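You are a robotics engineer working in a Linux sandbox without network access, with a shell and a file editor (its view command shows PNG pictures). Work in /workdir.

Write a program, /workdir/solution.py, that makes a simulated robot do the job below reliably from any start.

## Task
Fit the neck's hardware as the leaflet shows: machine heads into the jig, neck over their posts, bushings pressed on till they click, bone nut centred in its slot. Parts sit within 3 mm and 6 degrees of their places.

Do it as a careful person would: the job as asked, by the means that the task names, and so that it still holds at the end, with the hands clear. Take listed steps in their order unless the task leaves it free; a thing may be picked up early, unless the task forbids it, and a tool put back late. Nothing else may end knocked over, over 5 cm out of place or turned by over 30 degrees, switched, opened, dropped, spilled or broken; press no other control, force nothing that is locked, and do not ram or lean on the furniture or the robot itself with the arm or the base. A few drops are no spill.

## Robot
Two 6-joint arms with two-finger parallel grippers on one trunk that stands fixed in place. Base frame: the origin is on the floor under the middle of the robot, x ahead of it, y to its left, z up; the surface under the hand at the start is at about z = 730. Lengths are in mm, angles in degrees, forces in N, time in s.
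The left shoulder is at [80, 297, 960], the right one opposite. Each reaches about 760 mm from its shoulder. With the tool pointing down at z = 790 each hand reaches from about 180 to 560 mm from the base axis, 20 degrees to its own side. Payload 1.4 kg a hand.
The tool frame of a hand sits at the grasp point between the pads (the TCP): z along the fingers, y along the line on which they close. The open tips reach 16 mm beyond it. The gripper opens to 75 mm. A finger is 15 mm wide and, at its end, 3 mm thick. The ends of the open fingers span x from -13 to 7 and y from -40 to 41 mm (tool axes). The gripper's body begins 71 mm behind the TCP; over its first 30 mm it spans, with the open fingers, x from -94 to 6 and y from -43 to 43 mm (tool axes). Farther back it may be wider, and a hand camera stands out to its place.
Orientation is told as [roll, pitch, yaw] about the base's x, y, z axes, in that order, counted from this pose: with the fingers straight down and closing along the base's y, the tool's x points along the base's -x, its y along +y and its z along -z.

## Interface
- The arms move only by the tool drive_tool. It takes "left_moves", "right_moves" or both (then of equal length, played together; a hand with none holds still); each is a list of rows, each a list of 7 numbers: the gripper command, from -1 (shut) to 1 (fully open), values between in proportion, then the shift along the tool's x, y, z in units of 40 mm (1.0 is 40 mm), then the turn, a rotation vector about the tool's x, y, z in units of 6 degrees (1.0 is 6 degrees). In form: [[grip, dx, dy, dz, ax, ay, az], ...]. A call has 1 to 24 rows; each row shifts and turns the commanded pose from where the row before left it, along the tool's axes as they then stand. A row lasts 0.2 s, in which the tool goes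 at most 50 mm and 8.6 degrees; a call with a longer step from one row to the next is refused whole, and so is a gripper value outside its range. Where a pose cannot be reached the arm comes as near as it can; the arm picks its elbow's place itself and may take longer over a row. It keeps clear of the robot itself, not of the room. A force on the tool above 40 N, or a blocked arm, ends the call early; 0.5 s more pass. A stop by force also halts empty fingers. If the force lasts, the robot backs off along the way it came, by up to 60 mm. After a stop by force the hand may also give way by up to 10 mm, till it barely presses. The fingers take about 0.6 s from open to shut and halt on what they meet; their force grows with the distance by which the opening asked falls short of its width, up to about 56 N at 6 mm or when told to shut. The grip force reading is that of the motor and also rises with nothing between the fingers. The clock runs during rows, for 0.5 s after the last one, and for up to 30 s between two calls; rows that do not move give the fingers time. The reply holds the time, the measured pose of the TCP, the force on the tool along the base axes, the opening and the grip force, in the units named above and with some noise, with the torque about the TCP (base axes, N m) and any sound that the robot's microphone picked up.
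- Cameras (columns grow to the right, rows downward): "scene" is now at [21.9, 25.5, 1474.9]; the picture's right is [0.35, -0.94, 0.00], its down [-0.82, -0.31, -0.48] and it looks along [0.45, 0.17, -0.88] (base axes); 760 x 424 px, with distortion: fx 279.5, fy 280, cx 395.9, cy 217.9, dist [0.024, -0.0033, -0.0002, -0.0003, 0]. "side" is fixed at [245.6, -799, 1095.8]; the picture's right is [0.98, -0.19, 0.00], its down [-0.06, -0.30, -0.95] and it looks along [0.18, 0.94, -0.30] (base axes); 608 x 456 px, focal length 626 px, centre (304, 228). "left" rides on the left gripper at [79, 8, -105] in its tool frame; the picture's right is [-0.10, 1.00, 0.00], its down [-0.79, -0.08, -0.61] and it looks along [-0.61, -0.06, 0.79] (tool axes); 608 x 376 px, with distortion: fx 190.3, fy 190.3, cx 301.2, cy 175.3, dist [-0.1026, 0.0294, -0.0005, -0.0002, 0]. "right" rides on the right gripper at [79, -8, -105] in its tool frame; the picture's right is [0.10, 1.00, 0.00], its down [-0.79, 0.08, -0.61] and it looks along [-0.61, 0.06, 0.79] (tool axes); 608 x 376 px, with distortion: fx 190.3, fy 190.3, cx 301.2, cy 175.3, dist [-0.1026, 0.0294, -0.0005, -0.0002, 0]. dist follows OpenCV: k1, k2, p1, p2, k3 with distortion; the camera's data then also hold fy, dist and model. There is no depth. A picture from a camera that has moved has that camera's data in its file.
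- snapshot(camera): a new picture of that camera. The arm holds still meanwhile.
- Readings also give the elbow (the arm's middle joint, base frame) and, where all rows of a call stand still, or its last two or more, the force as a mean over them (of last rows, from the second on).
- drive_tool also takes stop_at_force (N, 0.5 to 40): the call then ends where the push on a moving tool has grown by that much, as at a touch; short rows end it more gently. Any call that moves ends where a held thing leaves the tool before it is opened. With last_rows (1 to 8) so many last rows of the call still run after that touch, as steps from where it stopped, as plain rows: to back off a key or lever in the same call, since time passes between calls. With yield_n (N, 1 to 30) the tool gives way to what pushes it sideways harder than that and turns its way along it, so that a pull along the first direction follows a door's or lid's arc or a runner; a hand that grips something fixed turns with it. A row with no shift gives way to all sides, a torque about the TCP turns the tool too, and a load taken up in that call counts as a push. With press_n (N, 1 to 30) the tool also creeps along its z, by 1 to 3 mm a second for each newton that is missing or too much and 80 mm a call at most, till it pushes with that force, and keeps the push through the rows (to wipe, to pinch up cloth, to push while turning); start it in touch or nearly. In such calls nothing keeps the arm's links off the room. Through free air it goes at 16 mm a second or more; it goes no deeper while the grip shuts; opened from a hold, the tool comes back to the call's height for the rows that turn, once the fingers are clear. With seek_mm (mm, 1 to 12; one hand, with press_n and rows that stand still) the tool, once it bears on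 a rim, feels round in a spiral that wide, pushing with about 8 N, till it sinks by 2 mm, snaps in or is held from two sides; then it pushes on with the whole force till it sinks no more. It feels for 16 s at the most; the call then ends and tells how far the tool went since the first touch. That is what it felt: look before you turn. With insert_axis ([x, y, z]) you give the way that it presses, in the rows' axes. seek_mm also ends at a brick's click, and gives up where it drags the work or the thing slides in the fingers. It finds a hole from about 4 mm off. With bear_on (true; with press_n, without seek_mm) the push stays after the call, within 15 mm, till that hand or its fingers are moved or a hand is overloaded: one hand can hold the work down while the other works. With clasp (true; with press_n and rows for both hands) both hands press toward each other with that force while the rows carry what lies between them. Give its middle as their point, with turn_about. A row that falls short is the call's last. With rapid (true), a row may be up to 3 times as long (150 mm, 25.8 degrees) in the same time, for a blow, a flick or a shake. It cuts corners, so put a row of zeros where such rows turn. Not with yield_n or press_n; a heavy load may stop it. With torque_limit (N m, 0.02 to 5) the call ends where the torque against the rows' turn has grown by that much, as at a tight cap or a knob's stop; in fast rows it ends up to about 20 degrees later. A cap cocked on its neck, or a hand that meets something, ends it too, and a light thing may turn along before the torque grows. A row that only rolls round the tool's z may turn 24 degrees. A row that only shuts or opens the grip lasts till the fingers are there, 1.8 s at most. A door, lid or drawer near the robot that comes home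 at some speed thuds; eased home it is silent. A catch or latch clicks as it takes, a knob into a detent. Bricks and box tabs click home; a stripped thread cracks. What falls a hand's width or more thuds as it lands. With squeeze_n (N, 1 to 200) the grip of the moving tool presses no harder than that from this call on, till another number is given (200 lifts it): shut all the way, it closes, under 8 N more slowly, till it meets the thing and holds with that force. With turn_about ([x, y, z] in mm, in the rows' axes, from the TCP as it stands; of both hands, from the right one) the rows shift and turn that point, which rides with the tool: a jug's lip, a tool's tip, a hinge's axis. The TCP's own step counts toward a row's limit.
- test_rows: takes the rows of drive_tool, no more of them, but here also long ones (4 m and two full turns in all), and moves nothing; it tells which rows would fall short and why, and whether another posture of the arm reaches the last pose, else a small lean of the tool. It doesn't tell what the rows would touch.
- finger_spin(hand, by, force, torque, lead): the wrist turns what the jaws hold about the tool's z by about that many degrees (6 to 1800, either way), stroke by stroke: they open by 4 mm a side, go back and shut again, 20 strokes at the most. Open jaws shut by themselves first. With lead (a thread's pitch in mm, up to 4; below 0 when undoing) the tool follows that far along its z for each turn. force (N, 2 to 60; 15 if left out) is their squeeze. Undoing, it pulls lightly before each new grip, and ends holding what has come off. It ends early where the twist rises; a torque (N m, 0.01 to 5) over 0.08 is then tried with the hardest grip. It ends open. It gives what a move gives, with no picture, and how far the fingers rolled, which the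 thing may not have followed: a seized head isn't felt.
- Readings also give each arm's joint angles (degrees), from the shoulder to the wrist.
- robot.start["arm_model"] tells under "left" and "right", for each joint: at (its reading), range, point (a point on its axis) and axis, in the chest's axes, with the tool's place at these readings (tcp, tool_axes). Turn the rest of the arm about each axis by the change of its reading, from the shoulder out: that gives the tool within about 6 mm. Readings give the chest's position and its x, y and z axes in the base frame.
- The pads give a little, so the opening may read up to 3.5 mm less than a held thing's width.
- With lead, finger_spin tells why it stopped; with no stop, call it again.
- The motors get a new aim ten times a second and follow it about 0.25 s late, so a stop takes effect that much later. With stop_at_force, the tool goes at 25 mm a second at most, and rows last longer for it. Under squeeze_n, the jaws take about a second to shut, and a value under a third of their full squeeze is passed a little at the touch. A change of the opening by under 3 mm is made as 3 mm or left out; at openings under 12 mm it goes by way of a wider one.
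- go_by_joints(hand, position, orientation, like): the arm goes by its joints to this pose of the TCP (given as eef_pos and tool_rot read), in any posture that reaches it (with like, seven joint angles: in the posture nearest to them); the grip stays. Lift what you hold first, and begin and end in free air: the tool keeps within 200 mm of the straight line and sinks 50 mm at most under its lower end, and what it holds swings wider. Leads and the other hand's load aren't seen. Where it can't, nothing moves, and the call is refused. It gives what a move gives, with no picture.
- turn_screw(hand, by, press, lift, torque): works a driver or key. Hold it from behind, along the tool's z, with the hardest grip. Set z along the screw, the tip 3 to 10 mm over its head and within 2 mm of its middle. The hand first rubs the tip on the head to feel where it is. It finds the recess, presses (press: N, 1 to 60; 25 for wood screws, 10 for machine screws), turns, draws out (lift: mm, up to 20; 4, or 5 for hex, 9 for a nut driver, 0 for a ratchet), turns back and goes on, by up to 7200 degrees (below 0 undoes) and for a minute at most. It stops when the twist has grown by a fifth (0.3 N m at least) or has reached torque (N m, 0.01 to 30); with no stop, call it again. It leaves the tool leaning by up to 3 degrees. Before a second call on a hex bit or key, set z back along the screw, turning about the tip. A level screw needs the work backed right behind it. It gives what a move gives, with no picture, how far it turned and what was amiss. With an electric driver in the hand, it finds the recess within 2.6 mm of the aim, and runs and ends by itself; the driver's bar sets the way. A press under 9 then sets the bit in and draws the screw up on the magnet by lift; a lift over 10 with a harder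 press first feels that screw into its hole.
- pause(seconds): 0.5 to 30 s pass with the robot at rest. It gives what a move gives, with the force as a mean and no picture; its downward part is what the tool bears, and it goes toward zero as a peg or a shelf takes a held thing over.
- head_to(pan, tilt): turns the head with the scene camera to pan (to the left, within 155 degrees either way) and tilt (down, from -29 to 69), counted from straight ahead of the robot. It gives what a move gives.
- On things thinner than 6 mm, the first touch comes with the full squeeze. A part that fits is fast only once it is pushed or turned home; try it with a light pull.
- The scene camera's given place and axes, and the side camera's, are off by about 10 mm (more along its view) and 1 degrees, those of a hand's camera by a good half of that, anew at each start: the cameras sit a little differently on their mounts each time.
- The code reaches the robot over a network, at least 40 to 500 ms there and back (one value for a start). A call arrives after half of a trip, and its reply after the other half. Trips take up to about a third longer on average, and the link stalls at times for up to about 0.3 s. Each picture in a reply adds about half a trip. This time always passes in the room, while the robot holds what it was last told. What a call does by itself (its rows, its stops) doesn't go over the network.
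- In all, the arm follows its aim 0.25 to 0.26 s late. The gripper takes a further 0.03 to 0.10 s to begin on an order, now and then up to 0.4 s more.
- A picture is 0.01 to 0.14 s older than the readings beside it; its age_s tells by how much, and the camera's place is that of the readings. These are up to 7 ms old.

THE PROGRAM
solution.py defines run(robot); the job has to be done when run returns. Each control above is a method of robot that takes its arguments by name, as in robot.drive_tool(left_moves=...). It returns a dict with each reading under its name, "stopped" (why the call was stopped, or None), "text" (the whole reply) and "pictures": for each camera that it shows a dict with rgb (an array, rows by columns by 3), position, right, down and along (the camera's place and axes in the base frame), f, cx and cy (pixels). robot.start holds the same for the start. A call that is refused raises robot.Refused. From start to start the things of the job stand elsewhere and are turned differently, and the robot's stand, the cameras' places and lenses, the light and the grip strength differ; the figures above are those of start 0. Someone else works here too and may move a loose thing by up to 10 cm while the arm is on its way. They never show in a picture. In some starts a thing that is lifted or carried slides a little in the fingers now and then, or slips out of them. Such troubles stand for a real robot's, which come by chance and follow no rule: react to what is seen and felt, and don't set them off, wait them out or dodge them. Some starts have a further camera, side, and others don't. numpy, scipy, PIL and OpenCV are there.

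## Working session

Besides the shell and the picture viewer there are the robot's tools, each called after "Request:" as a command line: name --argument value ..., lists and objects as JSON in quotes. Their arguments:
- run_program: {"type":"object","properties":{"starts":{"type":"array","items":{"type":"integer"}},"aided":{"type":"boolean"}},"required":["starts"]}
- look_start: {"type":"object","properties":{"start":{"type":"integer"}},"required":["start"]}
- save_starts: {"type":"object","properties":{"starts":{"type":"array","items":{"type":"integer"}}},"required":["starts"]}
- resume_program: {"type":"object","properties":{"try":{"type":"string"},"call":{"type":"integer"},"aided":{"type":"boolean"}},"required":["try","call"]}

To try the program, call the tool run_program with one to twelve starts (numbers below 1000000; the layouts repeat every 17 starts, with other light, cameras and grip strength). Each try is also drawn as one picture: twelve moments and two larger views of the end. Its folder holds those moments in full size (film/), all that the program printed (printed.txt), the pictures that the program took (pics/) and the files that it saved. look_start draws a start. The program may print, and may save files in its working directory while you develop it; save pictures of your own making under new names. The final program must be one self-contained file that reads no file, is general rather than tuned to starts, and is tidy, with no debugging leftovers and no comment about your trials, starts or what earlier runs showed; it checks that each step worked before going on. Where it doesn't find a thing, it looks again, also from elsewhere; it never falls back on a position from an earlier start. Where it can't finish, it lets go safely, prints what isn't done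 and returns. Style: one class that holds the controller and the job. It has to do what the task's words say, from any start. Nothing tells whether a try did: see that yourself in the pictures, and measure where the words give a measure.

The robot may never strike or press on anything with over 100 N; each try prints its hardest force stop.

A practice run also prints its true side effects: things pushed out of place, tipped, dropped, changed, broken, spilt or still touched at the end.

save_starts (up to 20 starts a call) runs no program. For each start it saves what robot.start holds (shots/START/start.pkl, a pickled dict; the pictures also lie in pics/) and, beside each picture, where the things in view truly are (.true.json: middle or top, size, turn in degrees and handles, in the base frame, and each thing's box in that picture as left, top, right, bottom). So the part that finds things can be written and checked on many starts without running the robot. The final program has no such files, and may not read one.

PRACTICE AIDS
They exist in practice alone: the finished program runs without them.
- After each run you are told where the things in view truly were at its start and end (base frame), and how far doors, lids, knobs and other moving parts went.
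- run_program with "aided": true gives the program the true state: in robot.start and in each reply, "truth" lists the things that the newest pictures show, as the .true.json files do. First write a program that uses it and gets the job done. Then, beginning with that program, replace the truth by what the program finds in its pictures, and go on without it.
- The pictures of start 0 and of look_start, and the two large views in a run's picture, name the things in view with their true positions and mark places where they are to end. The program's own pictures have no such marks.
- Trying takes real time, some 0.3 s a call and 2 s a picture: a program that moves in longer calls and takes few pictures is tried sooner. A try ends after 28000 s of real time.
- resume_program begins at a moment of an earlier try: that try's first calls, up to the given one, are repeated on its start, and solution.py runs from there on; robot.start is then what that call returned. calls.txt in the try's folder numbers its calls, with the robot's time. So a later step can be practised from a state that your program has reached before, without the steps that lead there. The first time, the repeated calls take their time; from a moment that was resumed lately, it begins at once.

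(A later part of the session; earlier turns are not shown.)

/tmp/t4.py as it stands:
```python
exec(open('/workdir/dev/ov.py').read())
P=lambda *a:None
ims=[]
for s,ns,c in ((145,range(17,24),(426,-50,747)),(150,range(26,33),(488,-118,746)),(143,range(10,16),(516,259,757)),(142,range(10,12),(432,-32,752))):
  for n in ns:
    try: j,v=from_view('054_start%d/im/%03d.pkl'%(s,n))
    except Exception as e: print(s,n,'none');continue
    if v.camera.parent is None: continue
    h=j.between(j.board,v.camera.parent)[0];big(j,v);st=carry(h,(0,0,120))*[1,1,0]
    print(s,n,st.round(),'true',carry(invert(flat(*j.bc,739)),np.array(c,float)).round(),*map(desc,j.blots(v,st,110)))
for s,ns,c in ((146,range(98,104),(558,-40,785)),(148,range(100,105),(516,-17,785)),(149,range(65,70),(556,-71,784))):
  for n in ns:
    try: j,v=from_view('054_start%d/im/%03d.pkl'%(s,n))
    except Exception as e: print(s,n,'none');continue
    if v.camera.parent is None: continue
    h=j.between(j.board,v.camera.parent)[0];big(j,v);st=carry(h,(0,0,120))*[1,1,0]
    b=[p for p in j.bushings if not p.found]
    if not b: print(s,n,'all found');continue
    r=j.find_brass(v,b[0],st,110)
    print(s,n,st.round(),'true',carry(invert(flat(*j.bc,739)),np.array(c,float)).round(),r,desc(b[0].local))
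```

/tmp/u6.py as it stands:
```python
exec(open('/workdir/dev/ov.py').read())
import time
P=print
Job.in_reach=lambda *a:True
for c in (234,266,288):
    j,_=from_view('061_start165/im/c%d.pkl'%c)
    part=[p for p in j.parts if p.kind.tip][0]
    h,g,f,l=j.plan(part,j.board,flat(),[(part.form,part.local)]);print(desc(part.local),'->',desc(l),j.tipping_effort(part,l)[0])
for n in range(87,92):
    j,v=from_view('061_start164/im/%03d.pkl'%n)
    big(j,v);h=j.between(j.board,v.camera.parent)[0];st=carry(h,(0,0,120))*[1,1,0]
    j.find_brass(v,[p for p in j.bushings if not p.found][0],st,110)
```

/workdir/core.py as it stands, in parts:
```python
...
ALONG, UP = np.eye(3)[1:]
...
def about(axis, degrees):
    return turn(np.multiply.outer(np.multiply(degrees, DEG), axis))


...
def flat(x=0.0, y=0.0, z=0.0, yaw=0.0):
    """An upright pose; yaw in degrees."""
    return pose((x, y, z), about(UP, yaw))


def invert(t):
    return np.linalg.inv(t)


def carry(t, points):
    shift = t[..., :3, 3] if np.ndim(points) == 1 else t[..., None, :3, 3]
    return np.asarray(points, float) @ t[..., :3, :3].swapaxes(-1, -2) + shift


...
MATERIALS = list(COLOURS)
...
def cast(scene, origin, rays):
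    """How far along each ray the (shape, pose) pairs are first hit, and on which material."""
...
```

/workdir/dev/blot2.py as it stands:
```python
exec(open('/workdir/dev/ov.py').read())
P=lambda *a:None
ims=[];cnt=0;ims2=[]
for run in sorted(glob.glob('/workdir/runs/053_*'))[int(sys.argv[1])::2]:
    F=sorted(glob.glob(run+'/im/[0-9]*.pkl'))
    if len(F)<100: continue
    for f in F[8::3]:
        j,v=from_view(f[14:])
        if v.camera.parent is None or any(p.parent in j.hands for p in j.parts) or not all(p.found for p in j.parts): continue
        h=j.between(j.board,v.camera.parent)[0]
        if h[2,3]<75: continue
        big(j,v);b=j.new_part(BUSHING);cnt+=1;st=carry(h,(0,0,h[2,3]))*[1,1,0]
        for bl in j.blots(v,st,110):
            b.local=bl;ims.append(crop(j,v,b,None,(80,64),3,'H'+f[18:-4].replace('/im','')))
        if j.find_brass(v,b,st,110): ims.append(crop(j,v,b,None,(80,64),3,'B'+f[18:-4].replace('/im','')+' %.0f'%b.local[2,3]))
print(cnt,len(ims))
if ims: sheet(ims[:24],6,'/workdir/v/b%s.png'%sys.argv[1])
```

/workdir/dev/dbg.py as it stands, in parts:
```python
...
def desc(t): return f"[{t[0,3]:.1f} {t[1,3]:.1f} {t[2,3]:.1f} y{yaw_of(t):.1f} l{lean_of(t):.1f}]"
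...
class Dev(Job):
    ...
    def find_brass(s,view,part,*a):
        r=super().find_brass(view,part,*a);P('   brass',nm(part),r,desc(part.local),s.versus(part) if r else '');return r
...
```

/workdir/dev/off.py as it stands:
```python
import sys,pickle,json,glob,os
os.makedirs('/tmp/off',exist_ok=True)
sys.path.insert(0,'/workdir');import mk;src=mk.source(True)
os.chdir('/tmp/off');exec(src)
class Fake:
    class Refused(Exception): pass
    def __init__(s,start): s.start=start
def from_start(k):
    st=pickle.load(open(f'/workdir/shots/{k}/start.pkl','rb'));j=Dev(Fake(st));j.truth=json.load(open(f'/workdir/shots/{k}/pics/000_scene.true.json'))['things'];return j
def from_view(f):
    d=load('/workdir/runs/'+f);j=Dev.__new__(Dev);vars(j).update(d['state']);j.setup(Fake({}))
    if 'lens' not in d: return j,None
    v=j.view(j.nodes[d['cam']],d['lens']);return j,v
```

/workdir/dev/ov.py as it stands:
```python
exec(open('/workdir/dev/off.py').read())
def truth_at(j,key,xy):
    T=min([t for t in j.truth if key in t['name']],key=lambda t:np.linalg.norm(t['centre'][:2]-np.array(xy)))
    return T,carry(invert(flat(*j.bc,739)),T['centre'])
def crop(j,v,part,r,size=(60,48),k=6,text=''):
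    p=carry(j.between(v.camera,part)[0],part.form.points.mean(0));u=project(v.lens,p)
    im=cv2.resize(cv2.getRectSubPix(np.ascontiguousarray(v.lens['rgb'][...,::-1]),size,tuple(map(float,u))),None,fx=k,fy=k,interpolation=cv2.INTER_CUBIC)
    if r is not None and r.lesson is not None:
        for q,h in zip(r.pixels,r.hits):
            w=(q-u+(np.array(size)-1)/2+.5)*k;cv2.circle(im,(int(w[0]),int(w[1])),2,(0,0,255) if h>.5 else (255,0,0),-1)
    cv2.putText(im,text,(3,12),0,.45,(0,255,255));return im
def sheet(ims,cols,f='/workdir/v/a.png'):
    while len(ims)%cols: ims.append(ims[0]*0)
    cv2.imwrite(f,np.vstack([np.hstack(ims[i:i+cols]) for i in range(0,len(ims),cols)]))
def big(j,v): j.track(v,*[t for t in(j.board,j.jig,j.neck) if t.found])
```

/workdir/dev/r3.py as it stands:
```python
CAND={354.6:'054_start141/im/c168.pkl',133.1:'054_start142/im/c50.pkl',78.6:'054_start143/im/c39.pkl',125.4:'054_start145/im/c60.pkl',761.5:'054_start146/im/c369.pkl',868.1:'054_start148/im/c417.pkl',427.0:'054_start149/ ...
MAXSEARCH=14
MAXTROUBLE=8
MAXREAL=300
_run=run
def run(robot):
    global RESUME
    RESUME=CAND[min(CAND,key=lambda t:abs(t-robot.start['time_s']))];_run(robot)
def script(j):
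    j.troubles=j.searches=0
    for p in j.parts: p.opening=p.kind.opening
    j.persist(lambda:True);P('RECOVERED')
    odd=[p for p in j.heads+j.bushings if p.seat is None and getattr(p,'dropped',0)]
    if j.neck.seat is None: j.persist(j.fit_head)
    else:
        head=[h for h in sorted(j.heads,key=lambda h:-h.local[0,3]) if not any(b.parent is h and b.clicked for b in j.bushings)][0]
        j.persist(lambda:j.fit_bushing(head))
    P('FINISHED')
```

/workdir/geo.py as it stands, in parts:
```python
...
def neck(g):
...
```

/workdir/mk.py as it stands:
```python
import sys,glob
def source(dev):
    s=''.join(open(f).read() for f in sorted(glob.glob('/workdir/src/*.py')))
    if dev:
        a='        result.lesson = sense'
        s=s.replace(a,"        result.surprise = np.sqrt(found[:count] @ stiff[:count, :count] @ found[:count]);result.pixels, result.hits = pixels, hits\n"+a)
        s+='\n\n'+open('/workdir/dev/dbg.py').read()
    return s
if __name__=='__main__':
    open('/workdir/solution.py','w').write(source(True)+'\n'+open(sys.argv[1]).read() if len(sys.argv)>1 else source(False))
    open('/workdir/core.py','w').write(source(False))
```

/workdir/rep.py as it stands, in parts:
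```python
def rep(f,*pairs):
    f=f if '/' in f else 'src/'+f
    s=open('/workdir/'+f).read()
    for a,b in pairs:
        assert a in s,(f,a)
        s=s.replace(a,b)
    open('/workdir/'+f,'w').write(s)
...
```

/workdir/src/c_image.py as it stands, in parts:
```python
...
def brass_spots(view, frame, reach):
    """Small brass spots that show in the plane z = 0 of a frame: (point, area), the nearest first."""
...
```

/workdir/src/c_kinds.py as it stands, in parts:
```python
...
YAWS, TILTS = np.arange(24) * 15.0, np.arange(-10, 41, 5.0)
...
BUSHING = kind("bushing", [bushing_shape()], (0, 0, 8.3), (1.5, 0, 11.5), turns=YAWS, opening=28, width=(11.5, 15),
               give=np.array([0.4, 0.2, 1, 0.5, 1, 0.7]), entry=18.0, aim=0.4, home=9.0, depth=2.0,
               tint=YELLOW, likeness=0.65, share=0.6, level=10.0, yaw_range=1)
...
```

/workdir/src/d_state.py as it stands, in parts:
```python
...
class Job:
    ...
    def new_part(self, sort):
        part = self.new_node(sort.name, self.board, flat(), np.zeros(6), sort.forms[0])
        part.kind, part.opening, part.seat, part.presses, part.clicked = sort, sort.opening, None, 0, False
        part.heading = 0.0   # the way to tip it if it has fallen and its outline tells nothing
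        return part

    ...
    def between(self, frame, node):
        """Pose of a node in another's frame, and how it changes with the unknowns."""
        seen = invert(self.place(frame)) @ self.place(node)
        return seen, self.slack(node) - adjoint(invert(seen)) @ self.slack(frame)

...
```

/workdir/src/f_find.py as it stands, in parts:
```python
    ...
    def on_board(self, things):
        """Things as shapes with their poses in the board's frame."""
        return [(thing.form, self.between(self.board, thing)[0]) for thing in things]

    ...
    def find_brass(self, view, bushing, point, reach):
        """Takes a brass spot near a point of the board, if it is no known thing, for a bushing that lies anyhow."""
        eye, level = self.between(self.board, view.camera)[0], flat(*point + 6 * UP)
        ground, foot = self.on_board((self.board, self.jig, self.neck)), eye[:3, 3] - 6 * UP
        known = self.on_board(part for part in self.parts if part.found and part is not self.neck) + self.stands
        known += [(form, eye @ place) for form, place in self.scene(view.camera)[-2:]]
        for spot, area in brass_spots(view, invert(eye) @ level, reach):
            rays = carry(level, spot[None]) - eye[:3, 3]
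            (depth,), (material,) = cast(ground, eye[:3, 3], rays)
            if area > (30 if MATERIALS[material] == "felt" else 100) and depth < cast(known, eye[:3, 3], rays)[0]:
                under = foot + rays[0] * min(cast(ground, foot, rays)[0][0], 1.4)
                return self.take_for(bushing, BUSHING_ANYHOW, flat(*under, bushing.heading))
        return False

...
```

View /workdir/v/a.png

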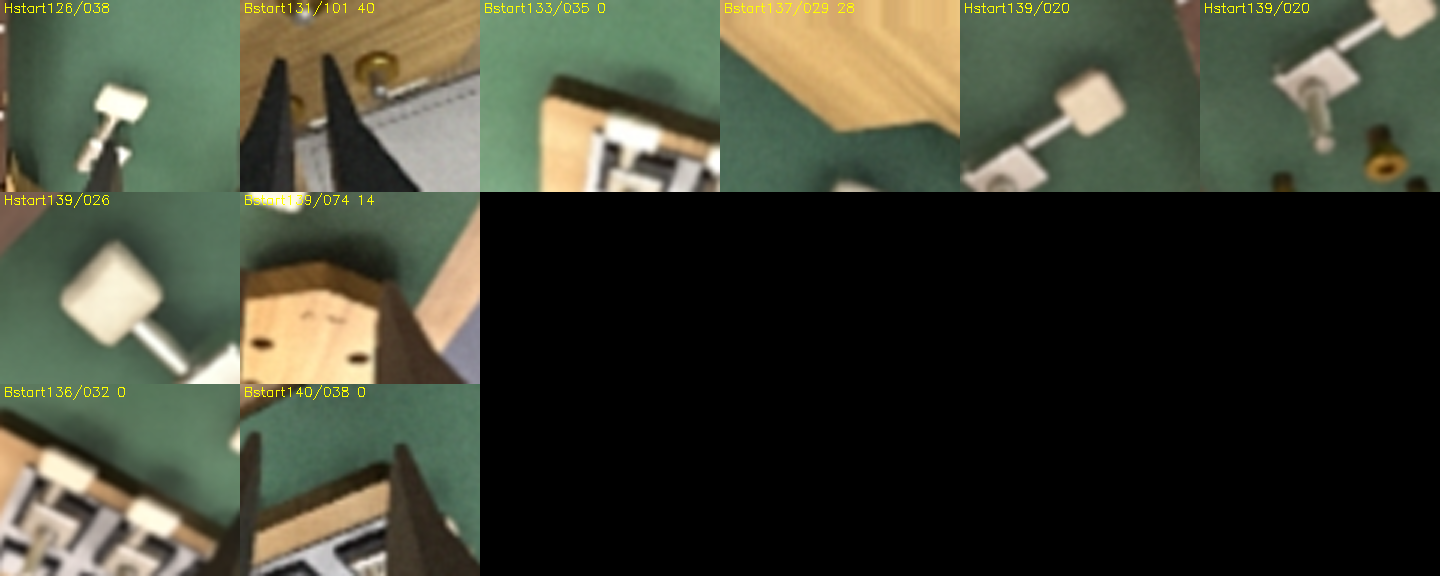

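```bash
cd /workdir && cat > /tmp/e2.py <<'E'
from rep import *
rep('src/f_find.py',
 ('''            rays = carry(level, spot[None]) - eye[:3, 3]
            (depth,), (material,) = cast(ground, eye[:3, 3], rays)
            if area > (30 if MATERIALS[material] == "felt" else 100) and depth < cast(known, eye[:3, 3], rays)[0]:
''','''            rays = carry(level, np.vstack([spot, spot + about(UP, YAWS) @ ALONG * 9])) - eye[:3, 3]
            depths, materials = cast(ground, eye[:3, 3], rays)
            on_open_felt = (materials == MATERIALS.index("felt")).all()
            if area > (30 if on_open_felt else 100) and depths[0] < cast(known, eye[:3, 3], rays)[0][0]:
'''))
E
PYTHONPATH=/workdir python /tmp/e2.py; python /tmp/u6.py | grep brass; (python dev/blot2.py 0 & python dev/blot2.py 1; wait); python /tmp/t4.py | tail -16; for s in 164 165 168 170; do echo == $s; grep -E "MARK (trouble|stand)" runs/061_start$s/log.txt | head -12 | tr '\n' ';'; echo; done; cat dev/y2.py
```

```text
   brass bush18/any True [-56.0 -335.7 0.0 y0.0 l0.0] err [-2.  -1.7 -1. ] true bras [390.0, -234.0, 745.0] y50.0 l67
   brass bush18/any True [-54.4 -337.8 0.0 y0.0 l0.0] err [-0.4 -3.8 -1. ] true bras [390.0, -234.0, 745.0] y50.0 l67
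   brass bush18/any True [-56.2 -335.7 0.0 y0.0 l0.0] err [-2.2 -1.7 -1. ] true bras [390.0, -234.0, 745.0] y50.0 l67
   brass bush18/any True [-53.4 -337.8 0.0 y0.0 l0.0] err [ 0.6 -3.8 -1. ] true bras [390.0, -234.0, 745.0] y50.0 l67
   brass bush18 False [-55.1 -334.0 0.0 y0.0 l0.0] 
75 2
89 8
146 98 [ 120. -207.    0.] true [ 114. -190.   46.] True [112.3 -192.5 40.1 y0.0 l0.0]
146 99 [  70. -261.   -0.] true [ 114. -190.   46.] False [117.9 -207.7 79.7 y-14.0 l0.2]
146 100 [  71. -130.   -0.] true [ 114. -190.   46.] False [117.9 -207.7 79.7 y-14.0 l0.2]
146 101 [ -31. -190.   -0.] true [ 114. -190.   46.] False [117.9 -207.6 79.7 y-14.0 l0.2]
146 102 [ -31. -321.   -0.] true [ 114. -190.   46.] False [117.9 -207.6 79.7 y-14.0 l0.2]
146 103 [  72. -391.    0.] true [ 114. -190.   46.] False [117.9 -207.6 79.7 y-14.0 l0.2]
148 100 [ 119. -279.    0.] true [ 122. -267.   46.] True [119.3 -267.5 40.2 y0.0 l0.0]
148 101 [  68. -260.   -0.] true [ 122. -267.   46.] True [120.1 -267.4 40.2 y0.0 l0.0]
148 102 [  69. -394.   -0.] true [ 122. -267.   46.] False [117.6 -279.8 76.6 y-44.4 l0.4]
148 103 [ -29. -319.    0.] true [ 122. -267.   46.] False [117.5 -279.8 76.6 y-44.4 l0.4]
148 104 [  69. -130.    0.] true [ 122. -267.   46.] False [117.5 -279.8 76.6 y-44.4 l0.4]
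149 65 [  96. -202.    0.] true [  62. -171.   45.] True [59.0 -173.5 40.1 y0.0 l0.0]
149 66 [  71. -260.    0.] true [  62. -171.   45.] False [93.2 -203.4 82.5 y-31.9 l0.8]
149 67 [  73. -126.    0.] true [  62. -171.   45.] True [58.6 -173.0 40.1 y0.0 l0.0]
149 68 [ -31. -189.   -0.] true [  62. -171.   45.] False [-3.6 -29.7 8.0 y0.0 l0.0]
149 69 [ -33. -322.    0.] true [  62. -171.   45.] False [-3.6 -29.7 8.0 y0.0 l0.0]
== 164
MARK trouble call=294 t=583.7;MARK stand call=303 t=594.8;
== 165
MARK trouble call=56 t=143.8;MARK trouble call=180 t=417.3;MARK stand call=189 t=446.9;MARK stand call=212 t=510.6;MARK stand call=234 t=573.5;MARK trouble call=243 t=607.5;MARK stand call=243 t=607.5;MARK stand call=266 t=665.5;MARK stand call=288 t=716.8;MARK stand call=311 t=774.0;MARK stand call=335 t=827.9;MARK stand call=359 t=886.0;
== 168
MARK trouble call=174 t=375.6;MARK trouble call=300 t=629.4;MARK stand call=306 t=638.3;MARK trouble call=431 t=894.3;MARK stand call=441 t=908.7;MARK stand call=472 t=965.1;MARK trouble call=477 t=975.9;MARK stand call=485 t=990.2;MARK stand call=519 t=1052.0;MARK trouble call=523 t=1059.3;MARK stand call=534 t=1076.1;MARK stand call=562 t=1130.2;
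== 170
MARK trouble call=38 t=125.5;MARK trouble call=57 t=160.0;MARK stand call=69 t=231.5;MARK trouble call=109 t=321.2;MARK stand call=119 t=357.2;MARK stand call=145 t=432.0;MARK stand call=172 t=505.6;MARK stand call=196 t=573.0;MARK trouble call=213 t=614.0;MARK stand call=222 t=631.6;MARK trouble call=233 t=650.2;MARK stand call=240 t=673.3;
MAXSEARCH=6
MAXTROUBLE=6
def script(j):
    j.work();j.finish();P('FINISHED')
```

```bash
cd /workdir && cat > /tmp/u7.py <<'E'
exec(open('/workdir/dev/ov.py').read())
P=lambda *a:None
for f in ('131/im/101','133/im/035','137/im/029','139/im/074','136/im/032','140/im/038'):
    j,v=from_view('053_start'+f+'.pkl');h=j.between(j.board,v.camera.parent)[0];big(j,v);st=carry(h,(0,0,h[2,3]))*[1,1,0]
    eye,level=j.between(j.board,v.camera)[0],flat(*st+6*UP);ground=j.on_board((j.board,j.jig,j.neck))
    b=j.new_part(BUSHING);r=j.find_brass(v,b,st,110);print(f,r,desc(b.local),j.neck.seat is not None)
    for spot,area in brass_spots(v,invert(eye)@level,110):
        p=carry(level,spot)
        if np.linalg.norm((p-b.local[:3,3])[:2])<25:
            rays=carry(level,np.vstack([spot,spot+about(UP,YAWS)@ALONG*9]))-eye[:3,3];d,m=cast(ground,eye[:3,3],rays);print('   ',p.round(),area,set(MATERIALS[i] for i in m))
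E
python /tmp/u7.py
```

```text
131/im/101 True [121.7 -215.6 40.1 y0.0 l0.0] True
    [ 101. -228.    6.] 122 {'maple', 'hole'}
    [ 109. -221.    6.] 53 {'maple', 'hole'}
133/im/035 True [30.5 -299.7 0.0 y0.0 l0.0] False
    [  31. -300.    6.] 184 {'ply side', 'felt', 'ply'}
137/im/029 True [-88.1 -189.5 28.0 y0.0 l0.0] False
    [ -80. -184.    6.] 117 {'maple', 'felt'}
    [ -93. -182.    6.] 25 {'maple'}
    [ -83. -199.    6.] 11 {'maple', 'felt', 'hole'}
    [ -90. -191.    6.] 1 {'maple', 'hole'}
    [ -92. -188.    6.] 1 {'maple'}
139/im/074 True [-129.4 -316.8 14.4 y0.0 l0.0] False
    [-134. -300.    6.] 229 {'felt', 'maple side'}
136/im/032 True [48.4 -265.0 0.0 y0.0 l0.0] False
    [  48. -265.    6.] 132 {'ply side', 'felt', 'ply'}
140/im/038 True [20.6 -319.3 0.4 y0.0 l0.0] False
    [  21. -319.    6.] 198 {'ply side', 'felt', 'ply'}
```

```bash
cd /workdir && python - <<'E'
s=open('dev/r3.py').read().split('\n')
s[0]="CAND={583.7:'061_start164/im/c294.pkl',665.5:'061_start165/im/c266.pkl',908.7:'061_start168/im/c441.pkl',432.0:'061_start170/im/c145.pkl'}"
s[3]="MAXREAL=420"
open('dev/r3.py','w').write('\n'.join(s))
E
python mk.py dev/r3.py
```

```text
(no output)
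```

Request:
resume_program --try "061_start170" --call 145 --aided true

```text
start 170: the program ran to its end; ended at 642 s after 89 calls; force stops 0; side effects: none; picture: runs/062_start170/film.png
truly, at the start (base frame, mm): maple guitar neck middle [276.0, 147.0, 765.0], turned -90.0 degrees; treble machine head middle [370.0, 77.0, 757.0], turned -86.0 degrees; treble machine head middle [370.0, 26.0, 757.0], turned -95.0 degrees; treble machine head middle [302.0, -215.0, 757.0], turned -4.0 degrees; bass machine head middle [370.0, -80.0, 757.0], turned -86.0 degrees; bass machine head middle [363.0, -249.0, 750.0], turned 171.0 degrees; bass machine head middle [370.0, -187.0, 757.0], turned -88.0 degrees; bone string nut middle [373.0, 270.0, 752.0], turned -90.0 degrees; brass bushing middle [352.0, 212.0, 752.0], turned 90.0 degrees; brass bushing middle [352.0, 172.0, 752.0], turned 90.0 degrees; brass bushing middle [352.0, 132.0, 752.0], turned 90.0 degrees; brass bushing middle [394.0, 212.0, 752.0], turned 90.0 degrees; brass bushing middle [394.0, 172.0, 752.0], turned 90.0 degrees; brass bushing middle [394.0, 132.0, 752.0], turned 90.0 degrees; green job board middle [394.0, 150.0, 741.0], turned -90.0 degrees; headstock jig middle [490.0, 156.0, 758.0], turned -90.0 degrees
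truly, at the end (base frame, mm): maple guitar neck middle [276.0, 147.0, 765.0], turned -90.0 degrees; treble machine head middle [453.0, -58.0, 772.0], turned -90.0 degrees; treble machine head middle [422.0, 345.0, 757.0], turned 71.0 degrees; treble machine head middle [302.0, -215.0, 757.0], turned -4.0 degrees; bass machine head middle [370.0, -80.0, 757.0], turned -86.0 degrees; bass machine head middle [362.0, -249.0, 750.0], turned 171.0 degrees; bass machine head middle [370.0, -187.0, 757.0], turned -88.0 degrees; bone string nut middle [373.0, 270.0, 752.0], turned -90.0 degrees; brass bushing middle [352.0, 212.0, 752.0], turned 90.0 degrees; brass bushing middle [352.0, 172.0, 752.0], turned 90.0 degrees; brass bushing middle [352.0, 132.0, 752.0], turned 90.0 degrees; brass bushing middle [394.0, 212.0, 752.0], turned 90.0 degrees; brass bushing middle [394.0, 172.0, 752.0], turned 90.0 degrees; brass bushing middle [394.0, 132.0, 752.0], turned 90.0 degrees; headstock jig middle [490.0, 155.0, 758.0], turned -90.0 degrees; green job board middle [394.0, 150.0, 741.0], turned -90.0 degrees
```

Request:
resume_program --try "061_start168" --call 441 --aided true

```text
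start 168: the program ran to its end; ended at 1084 s after 87 calls; force stops 0; side effects: none; picture: runs/063_start168/film.png
truly, at the start (base frame, mm): maple guitar neck middle [426.0, 247.0, 765.0], turned -90.0 degrees; treble machine head middle [520.0, 177.0, 757.0], turned -86.0 degrees; treble machine head middle [520.0, 126.0, 757.0], turned -95.0 degrees; treble machine head middle [520.0, 71.0, 757.0], turned -88.0 degrees; bass machine head middle [520.0, 20.0, 757.0], turned -86.0 degrees; bass machine head middle [537.0, -75.0, 757.0], turned -84.0 degrees; bass machine head middle [440.0, -115.0, 757.0], turned -131.0 degrees; bone string nut middle [523.0, 370.0, 752.0], turned -90.0 degrees; brass bushing middle [502.0, 312.0, 752.0], turned 90.0 degrees; brass bushing middle [502.0, 272.0, 752.0], turned 90.0 degrees; brass bushing middle [502.0, 232.0, 752.0], turned 90.0 degrees; brass bushing middle [544.0, 312.0, 752.0], turned 90.0 degrees; brass bushing middle [544.0, 272.0, 752.0], turned 90.0 degrees; brass bushing middle [544.0, 232.0, 752.0], turned 90.0 degrees; green job board middle [544.0, 250.0, 741.0], turned -90.0 degrees; headstock jig middle [640.0, 256.0, 758.0], turned -90.0 degrees
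truly, at the end (base frame, mm): maple guitar neck middle [615.0, 247.0, 777.0], turned -95.0 degrees; treble machine head middle [558.0, 9.0, 772.0], turned -95.0 degrees; treble machine head middle [561.0, 46.0, 772.0], turned -94.0 degrees; treble machine head middle [555.0, -27.0, 772.0], turned -95.0 degrees; bass machine head middle [629.0, -33.0, 772.0], turned -94.0 degrees; bass machine head middle [635.0, 40.0, 772.0], turned -94.0 degrees; bass machine head middle [632.0, 4.0, 772.0], turned -94.0 degrees; bone string nut middle [523.0, 370.0, 752.0], turned -90.0 degrees; brass bushing middle [502.0, 312.0, 752.0], turned 90.0 degrees; brass bushing middle [502.0, 272.0, 752.0], turned 90.0 degrees; brass bushing middle [619.0, 43.0, 778.0], turned 86.0 degrees; brass bushing middle [544.0, 312.0, 752.0], turned 90.0 degrees; brass bushing middle [544.0, 272.0, 752.0], turned 90.0 degrees; brass bushing middle [415.0, 274.0, 744.0], turned 7.0 degrees; headstock jig middle [614.0, 257.0, 758.0], turned -94.0 degrees; green job board middle [544.0, 250.0, 741.0], turned -90.0 degrees
```

```bash
cd /workdir; for s in 062_start170 063_start168; do echo == $s; cat runs/$s/printed.txt; grep -E "TROUBLE|STANDUP|SETDOWN|GAVE|brass .* True|outline|RECOV|FINISH|CARRIED|set down|release" runs/$s/log.txt | cut -c1-170 | head -34; done
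```

```text
== 062_start170
STANDUP bass12/any [-9.5 211.2 0.0 y150.9 l0.0] err [-7.5  2.7 -6.5] true treb [379.0, 368.0, 764.0] y15.0 l90
SETDOWN bass12/any [374.5 359.8 781.0 y-29 t-12]
   release bass12/any on boar5 [-2.8 209.4 14.3 y179.8 l34.6] w 18.9
   set down [369.9 359.4 803.3 y-1 t23]
STANDUP bass12/any [-1.0 217.9 0.0 y173.2 l0.0] err [-5.6 -0.2 -6.5] true treb [383.0, 372.0, 764.0] y54.0 l90
SETDOWN bass12/any [376.1 367.8 779.3 y-7 t10]
   release bass12/any on boar5 [-2.6 209.5 15.4 y179.7 l35.3] w 21.8
   set down [386.6 358.9 794.7 y-0 t-26]
RECOVERED
   release treb13 on jig6 [-21.5 36.7 15.7 y179.9 l1.5] w 4.7
CARRIED treb13 True
FINISHED
== 063_start168
STANDUP bush18/top [-10.2 -105.3 0.0 y0.0 l0.0] err [-0.2 -0.3  0. ] true bras [534.0, 145.0, 744.0] y86.0 l180
SETDOWN bush18/top [536.5 148.0 780.1 y-14 t44]
   release bush18/top on boar5 [-142.3 -14.7 5.0 y-13.9 l75.2] w 12.6
   set down [415.6 224.3 779.1 y-60 t-32]
   brass bush18/any True [-139.3 -23.2 0.0 y-60.0 l0.0] err [-1.3  0.8 -1. ] true bras [406.0, 226.0, 745.0] y19.0 l67
   outline bush18/top False [-139.3 -23.2 0.0 y0.0 l0.0] [-139.  -23.    0.]
   brass bush18/any True [-139.0 -22.8 0.0 y-60.0 l0.0] err [-1.   1.2 -1. ] true bras [406.0, 226.0, 745.0] y19.0 l67
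STANDUP bush18/any [-139.0 -22.8 0.0 y-60.0 l0.0] err [-1.   1.2 -1. ] true bras [406.0, 226.0, 745.0] y19.0 l67
SETDOWN bush18/any [408.6 238.9 779.4 y-59 t25]
   release bush18/any on boar5 [-131.8 29.6 3.0 y-61.0 l60.3] w 12.6
   set down [425.3 271.8 782.4 y-60 t-36]
RECOVERED
   release bush16 on bass10 [2.4 -0.7 23.6 y-0.1 l0.3] w 13.4
CARRIED bush16 True
FINISHED
```

```bash
cd /workdir && python mk.py && awk 'length>120' solution.py | wc -l && python -m pyflakes solution.py 2>&1 | head; python -c "import ast;ast.parse(open('solution.py').read())" && cp solution.py old/final_064.py && cp -r src src_064 && diff old/final_060.py solution.py | grep -c '^[<>]'
```

```text
0
python3.13: No module named pyflakes
38
```

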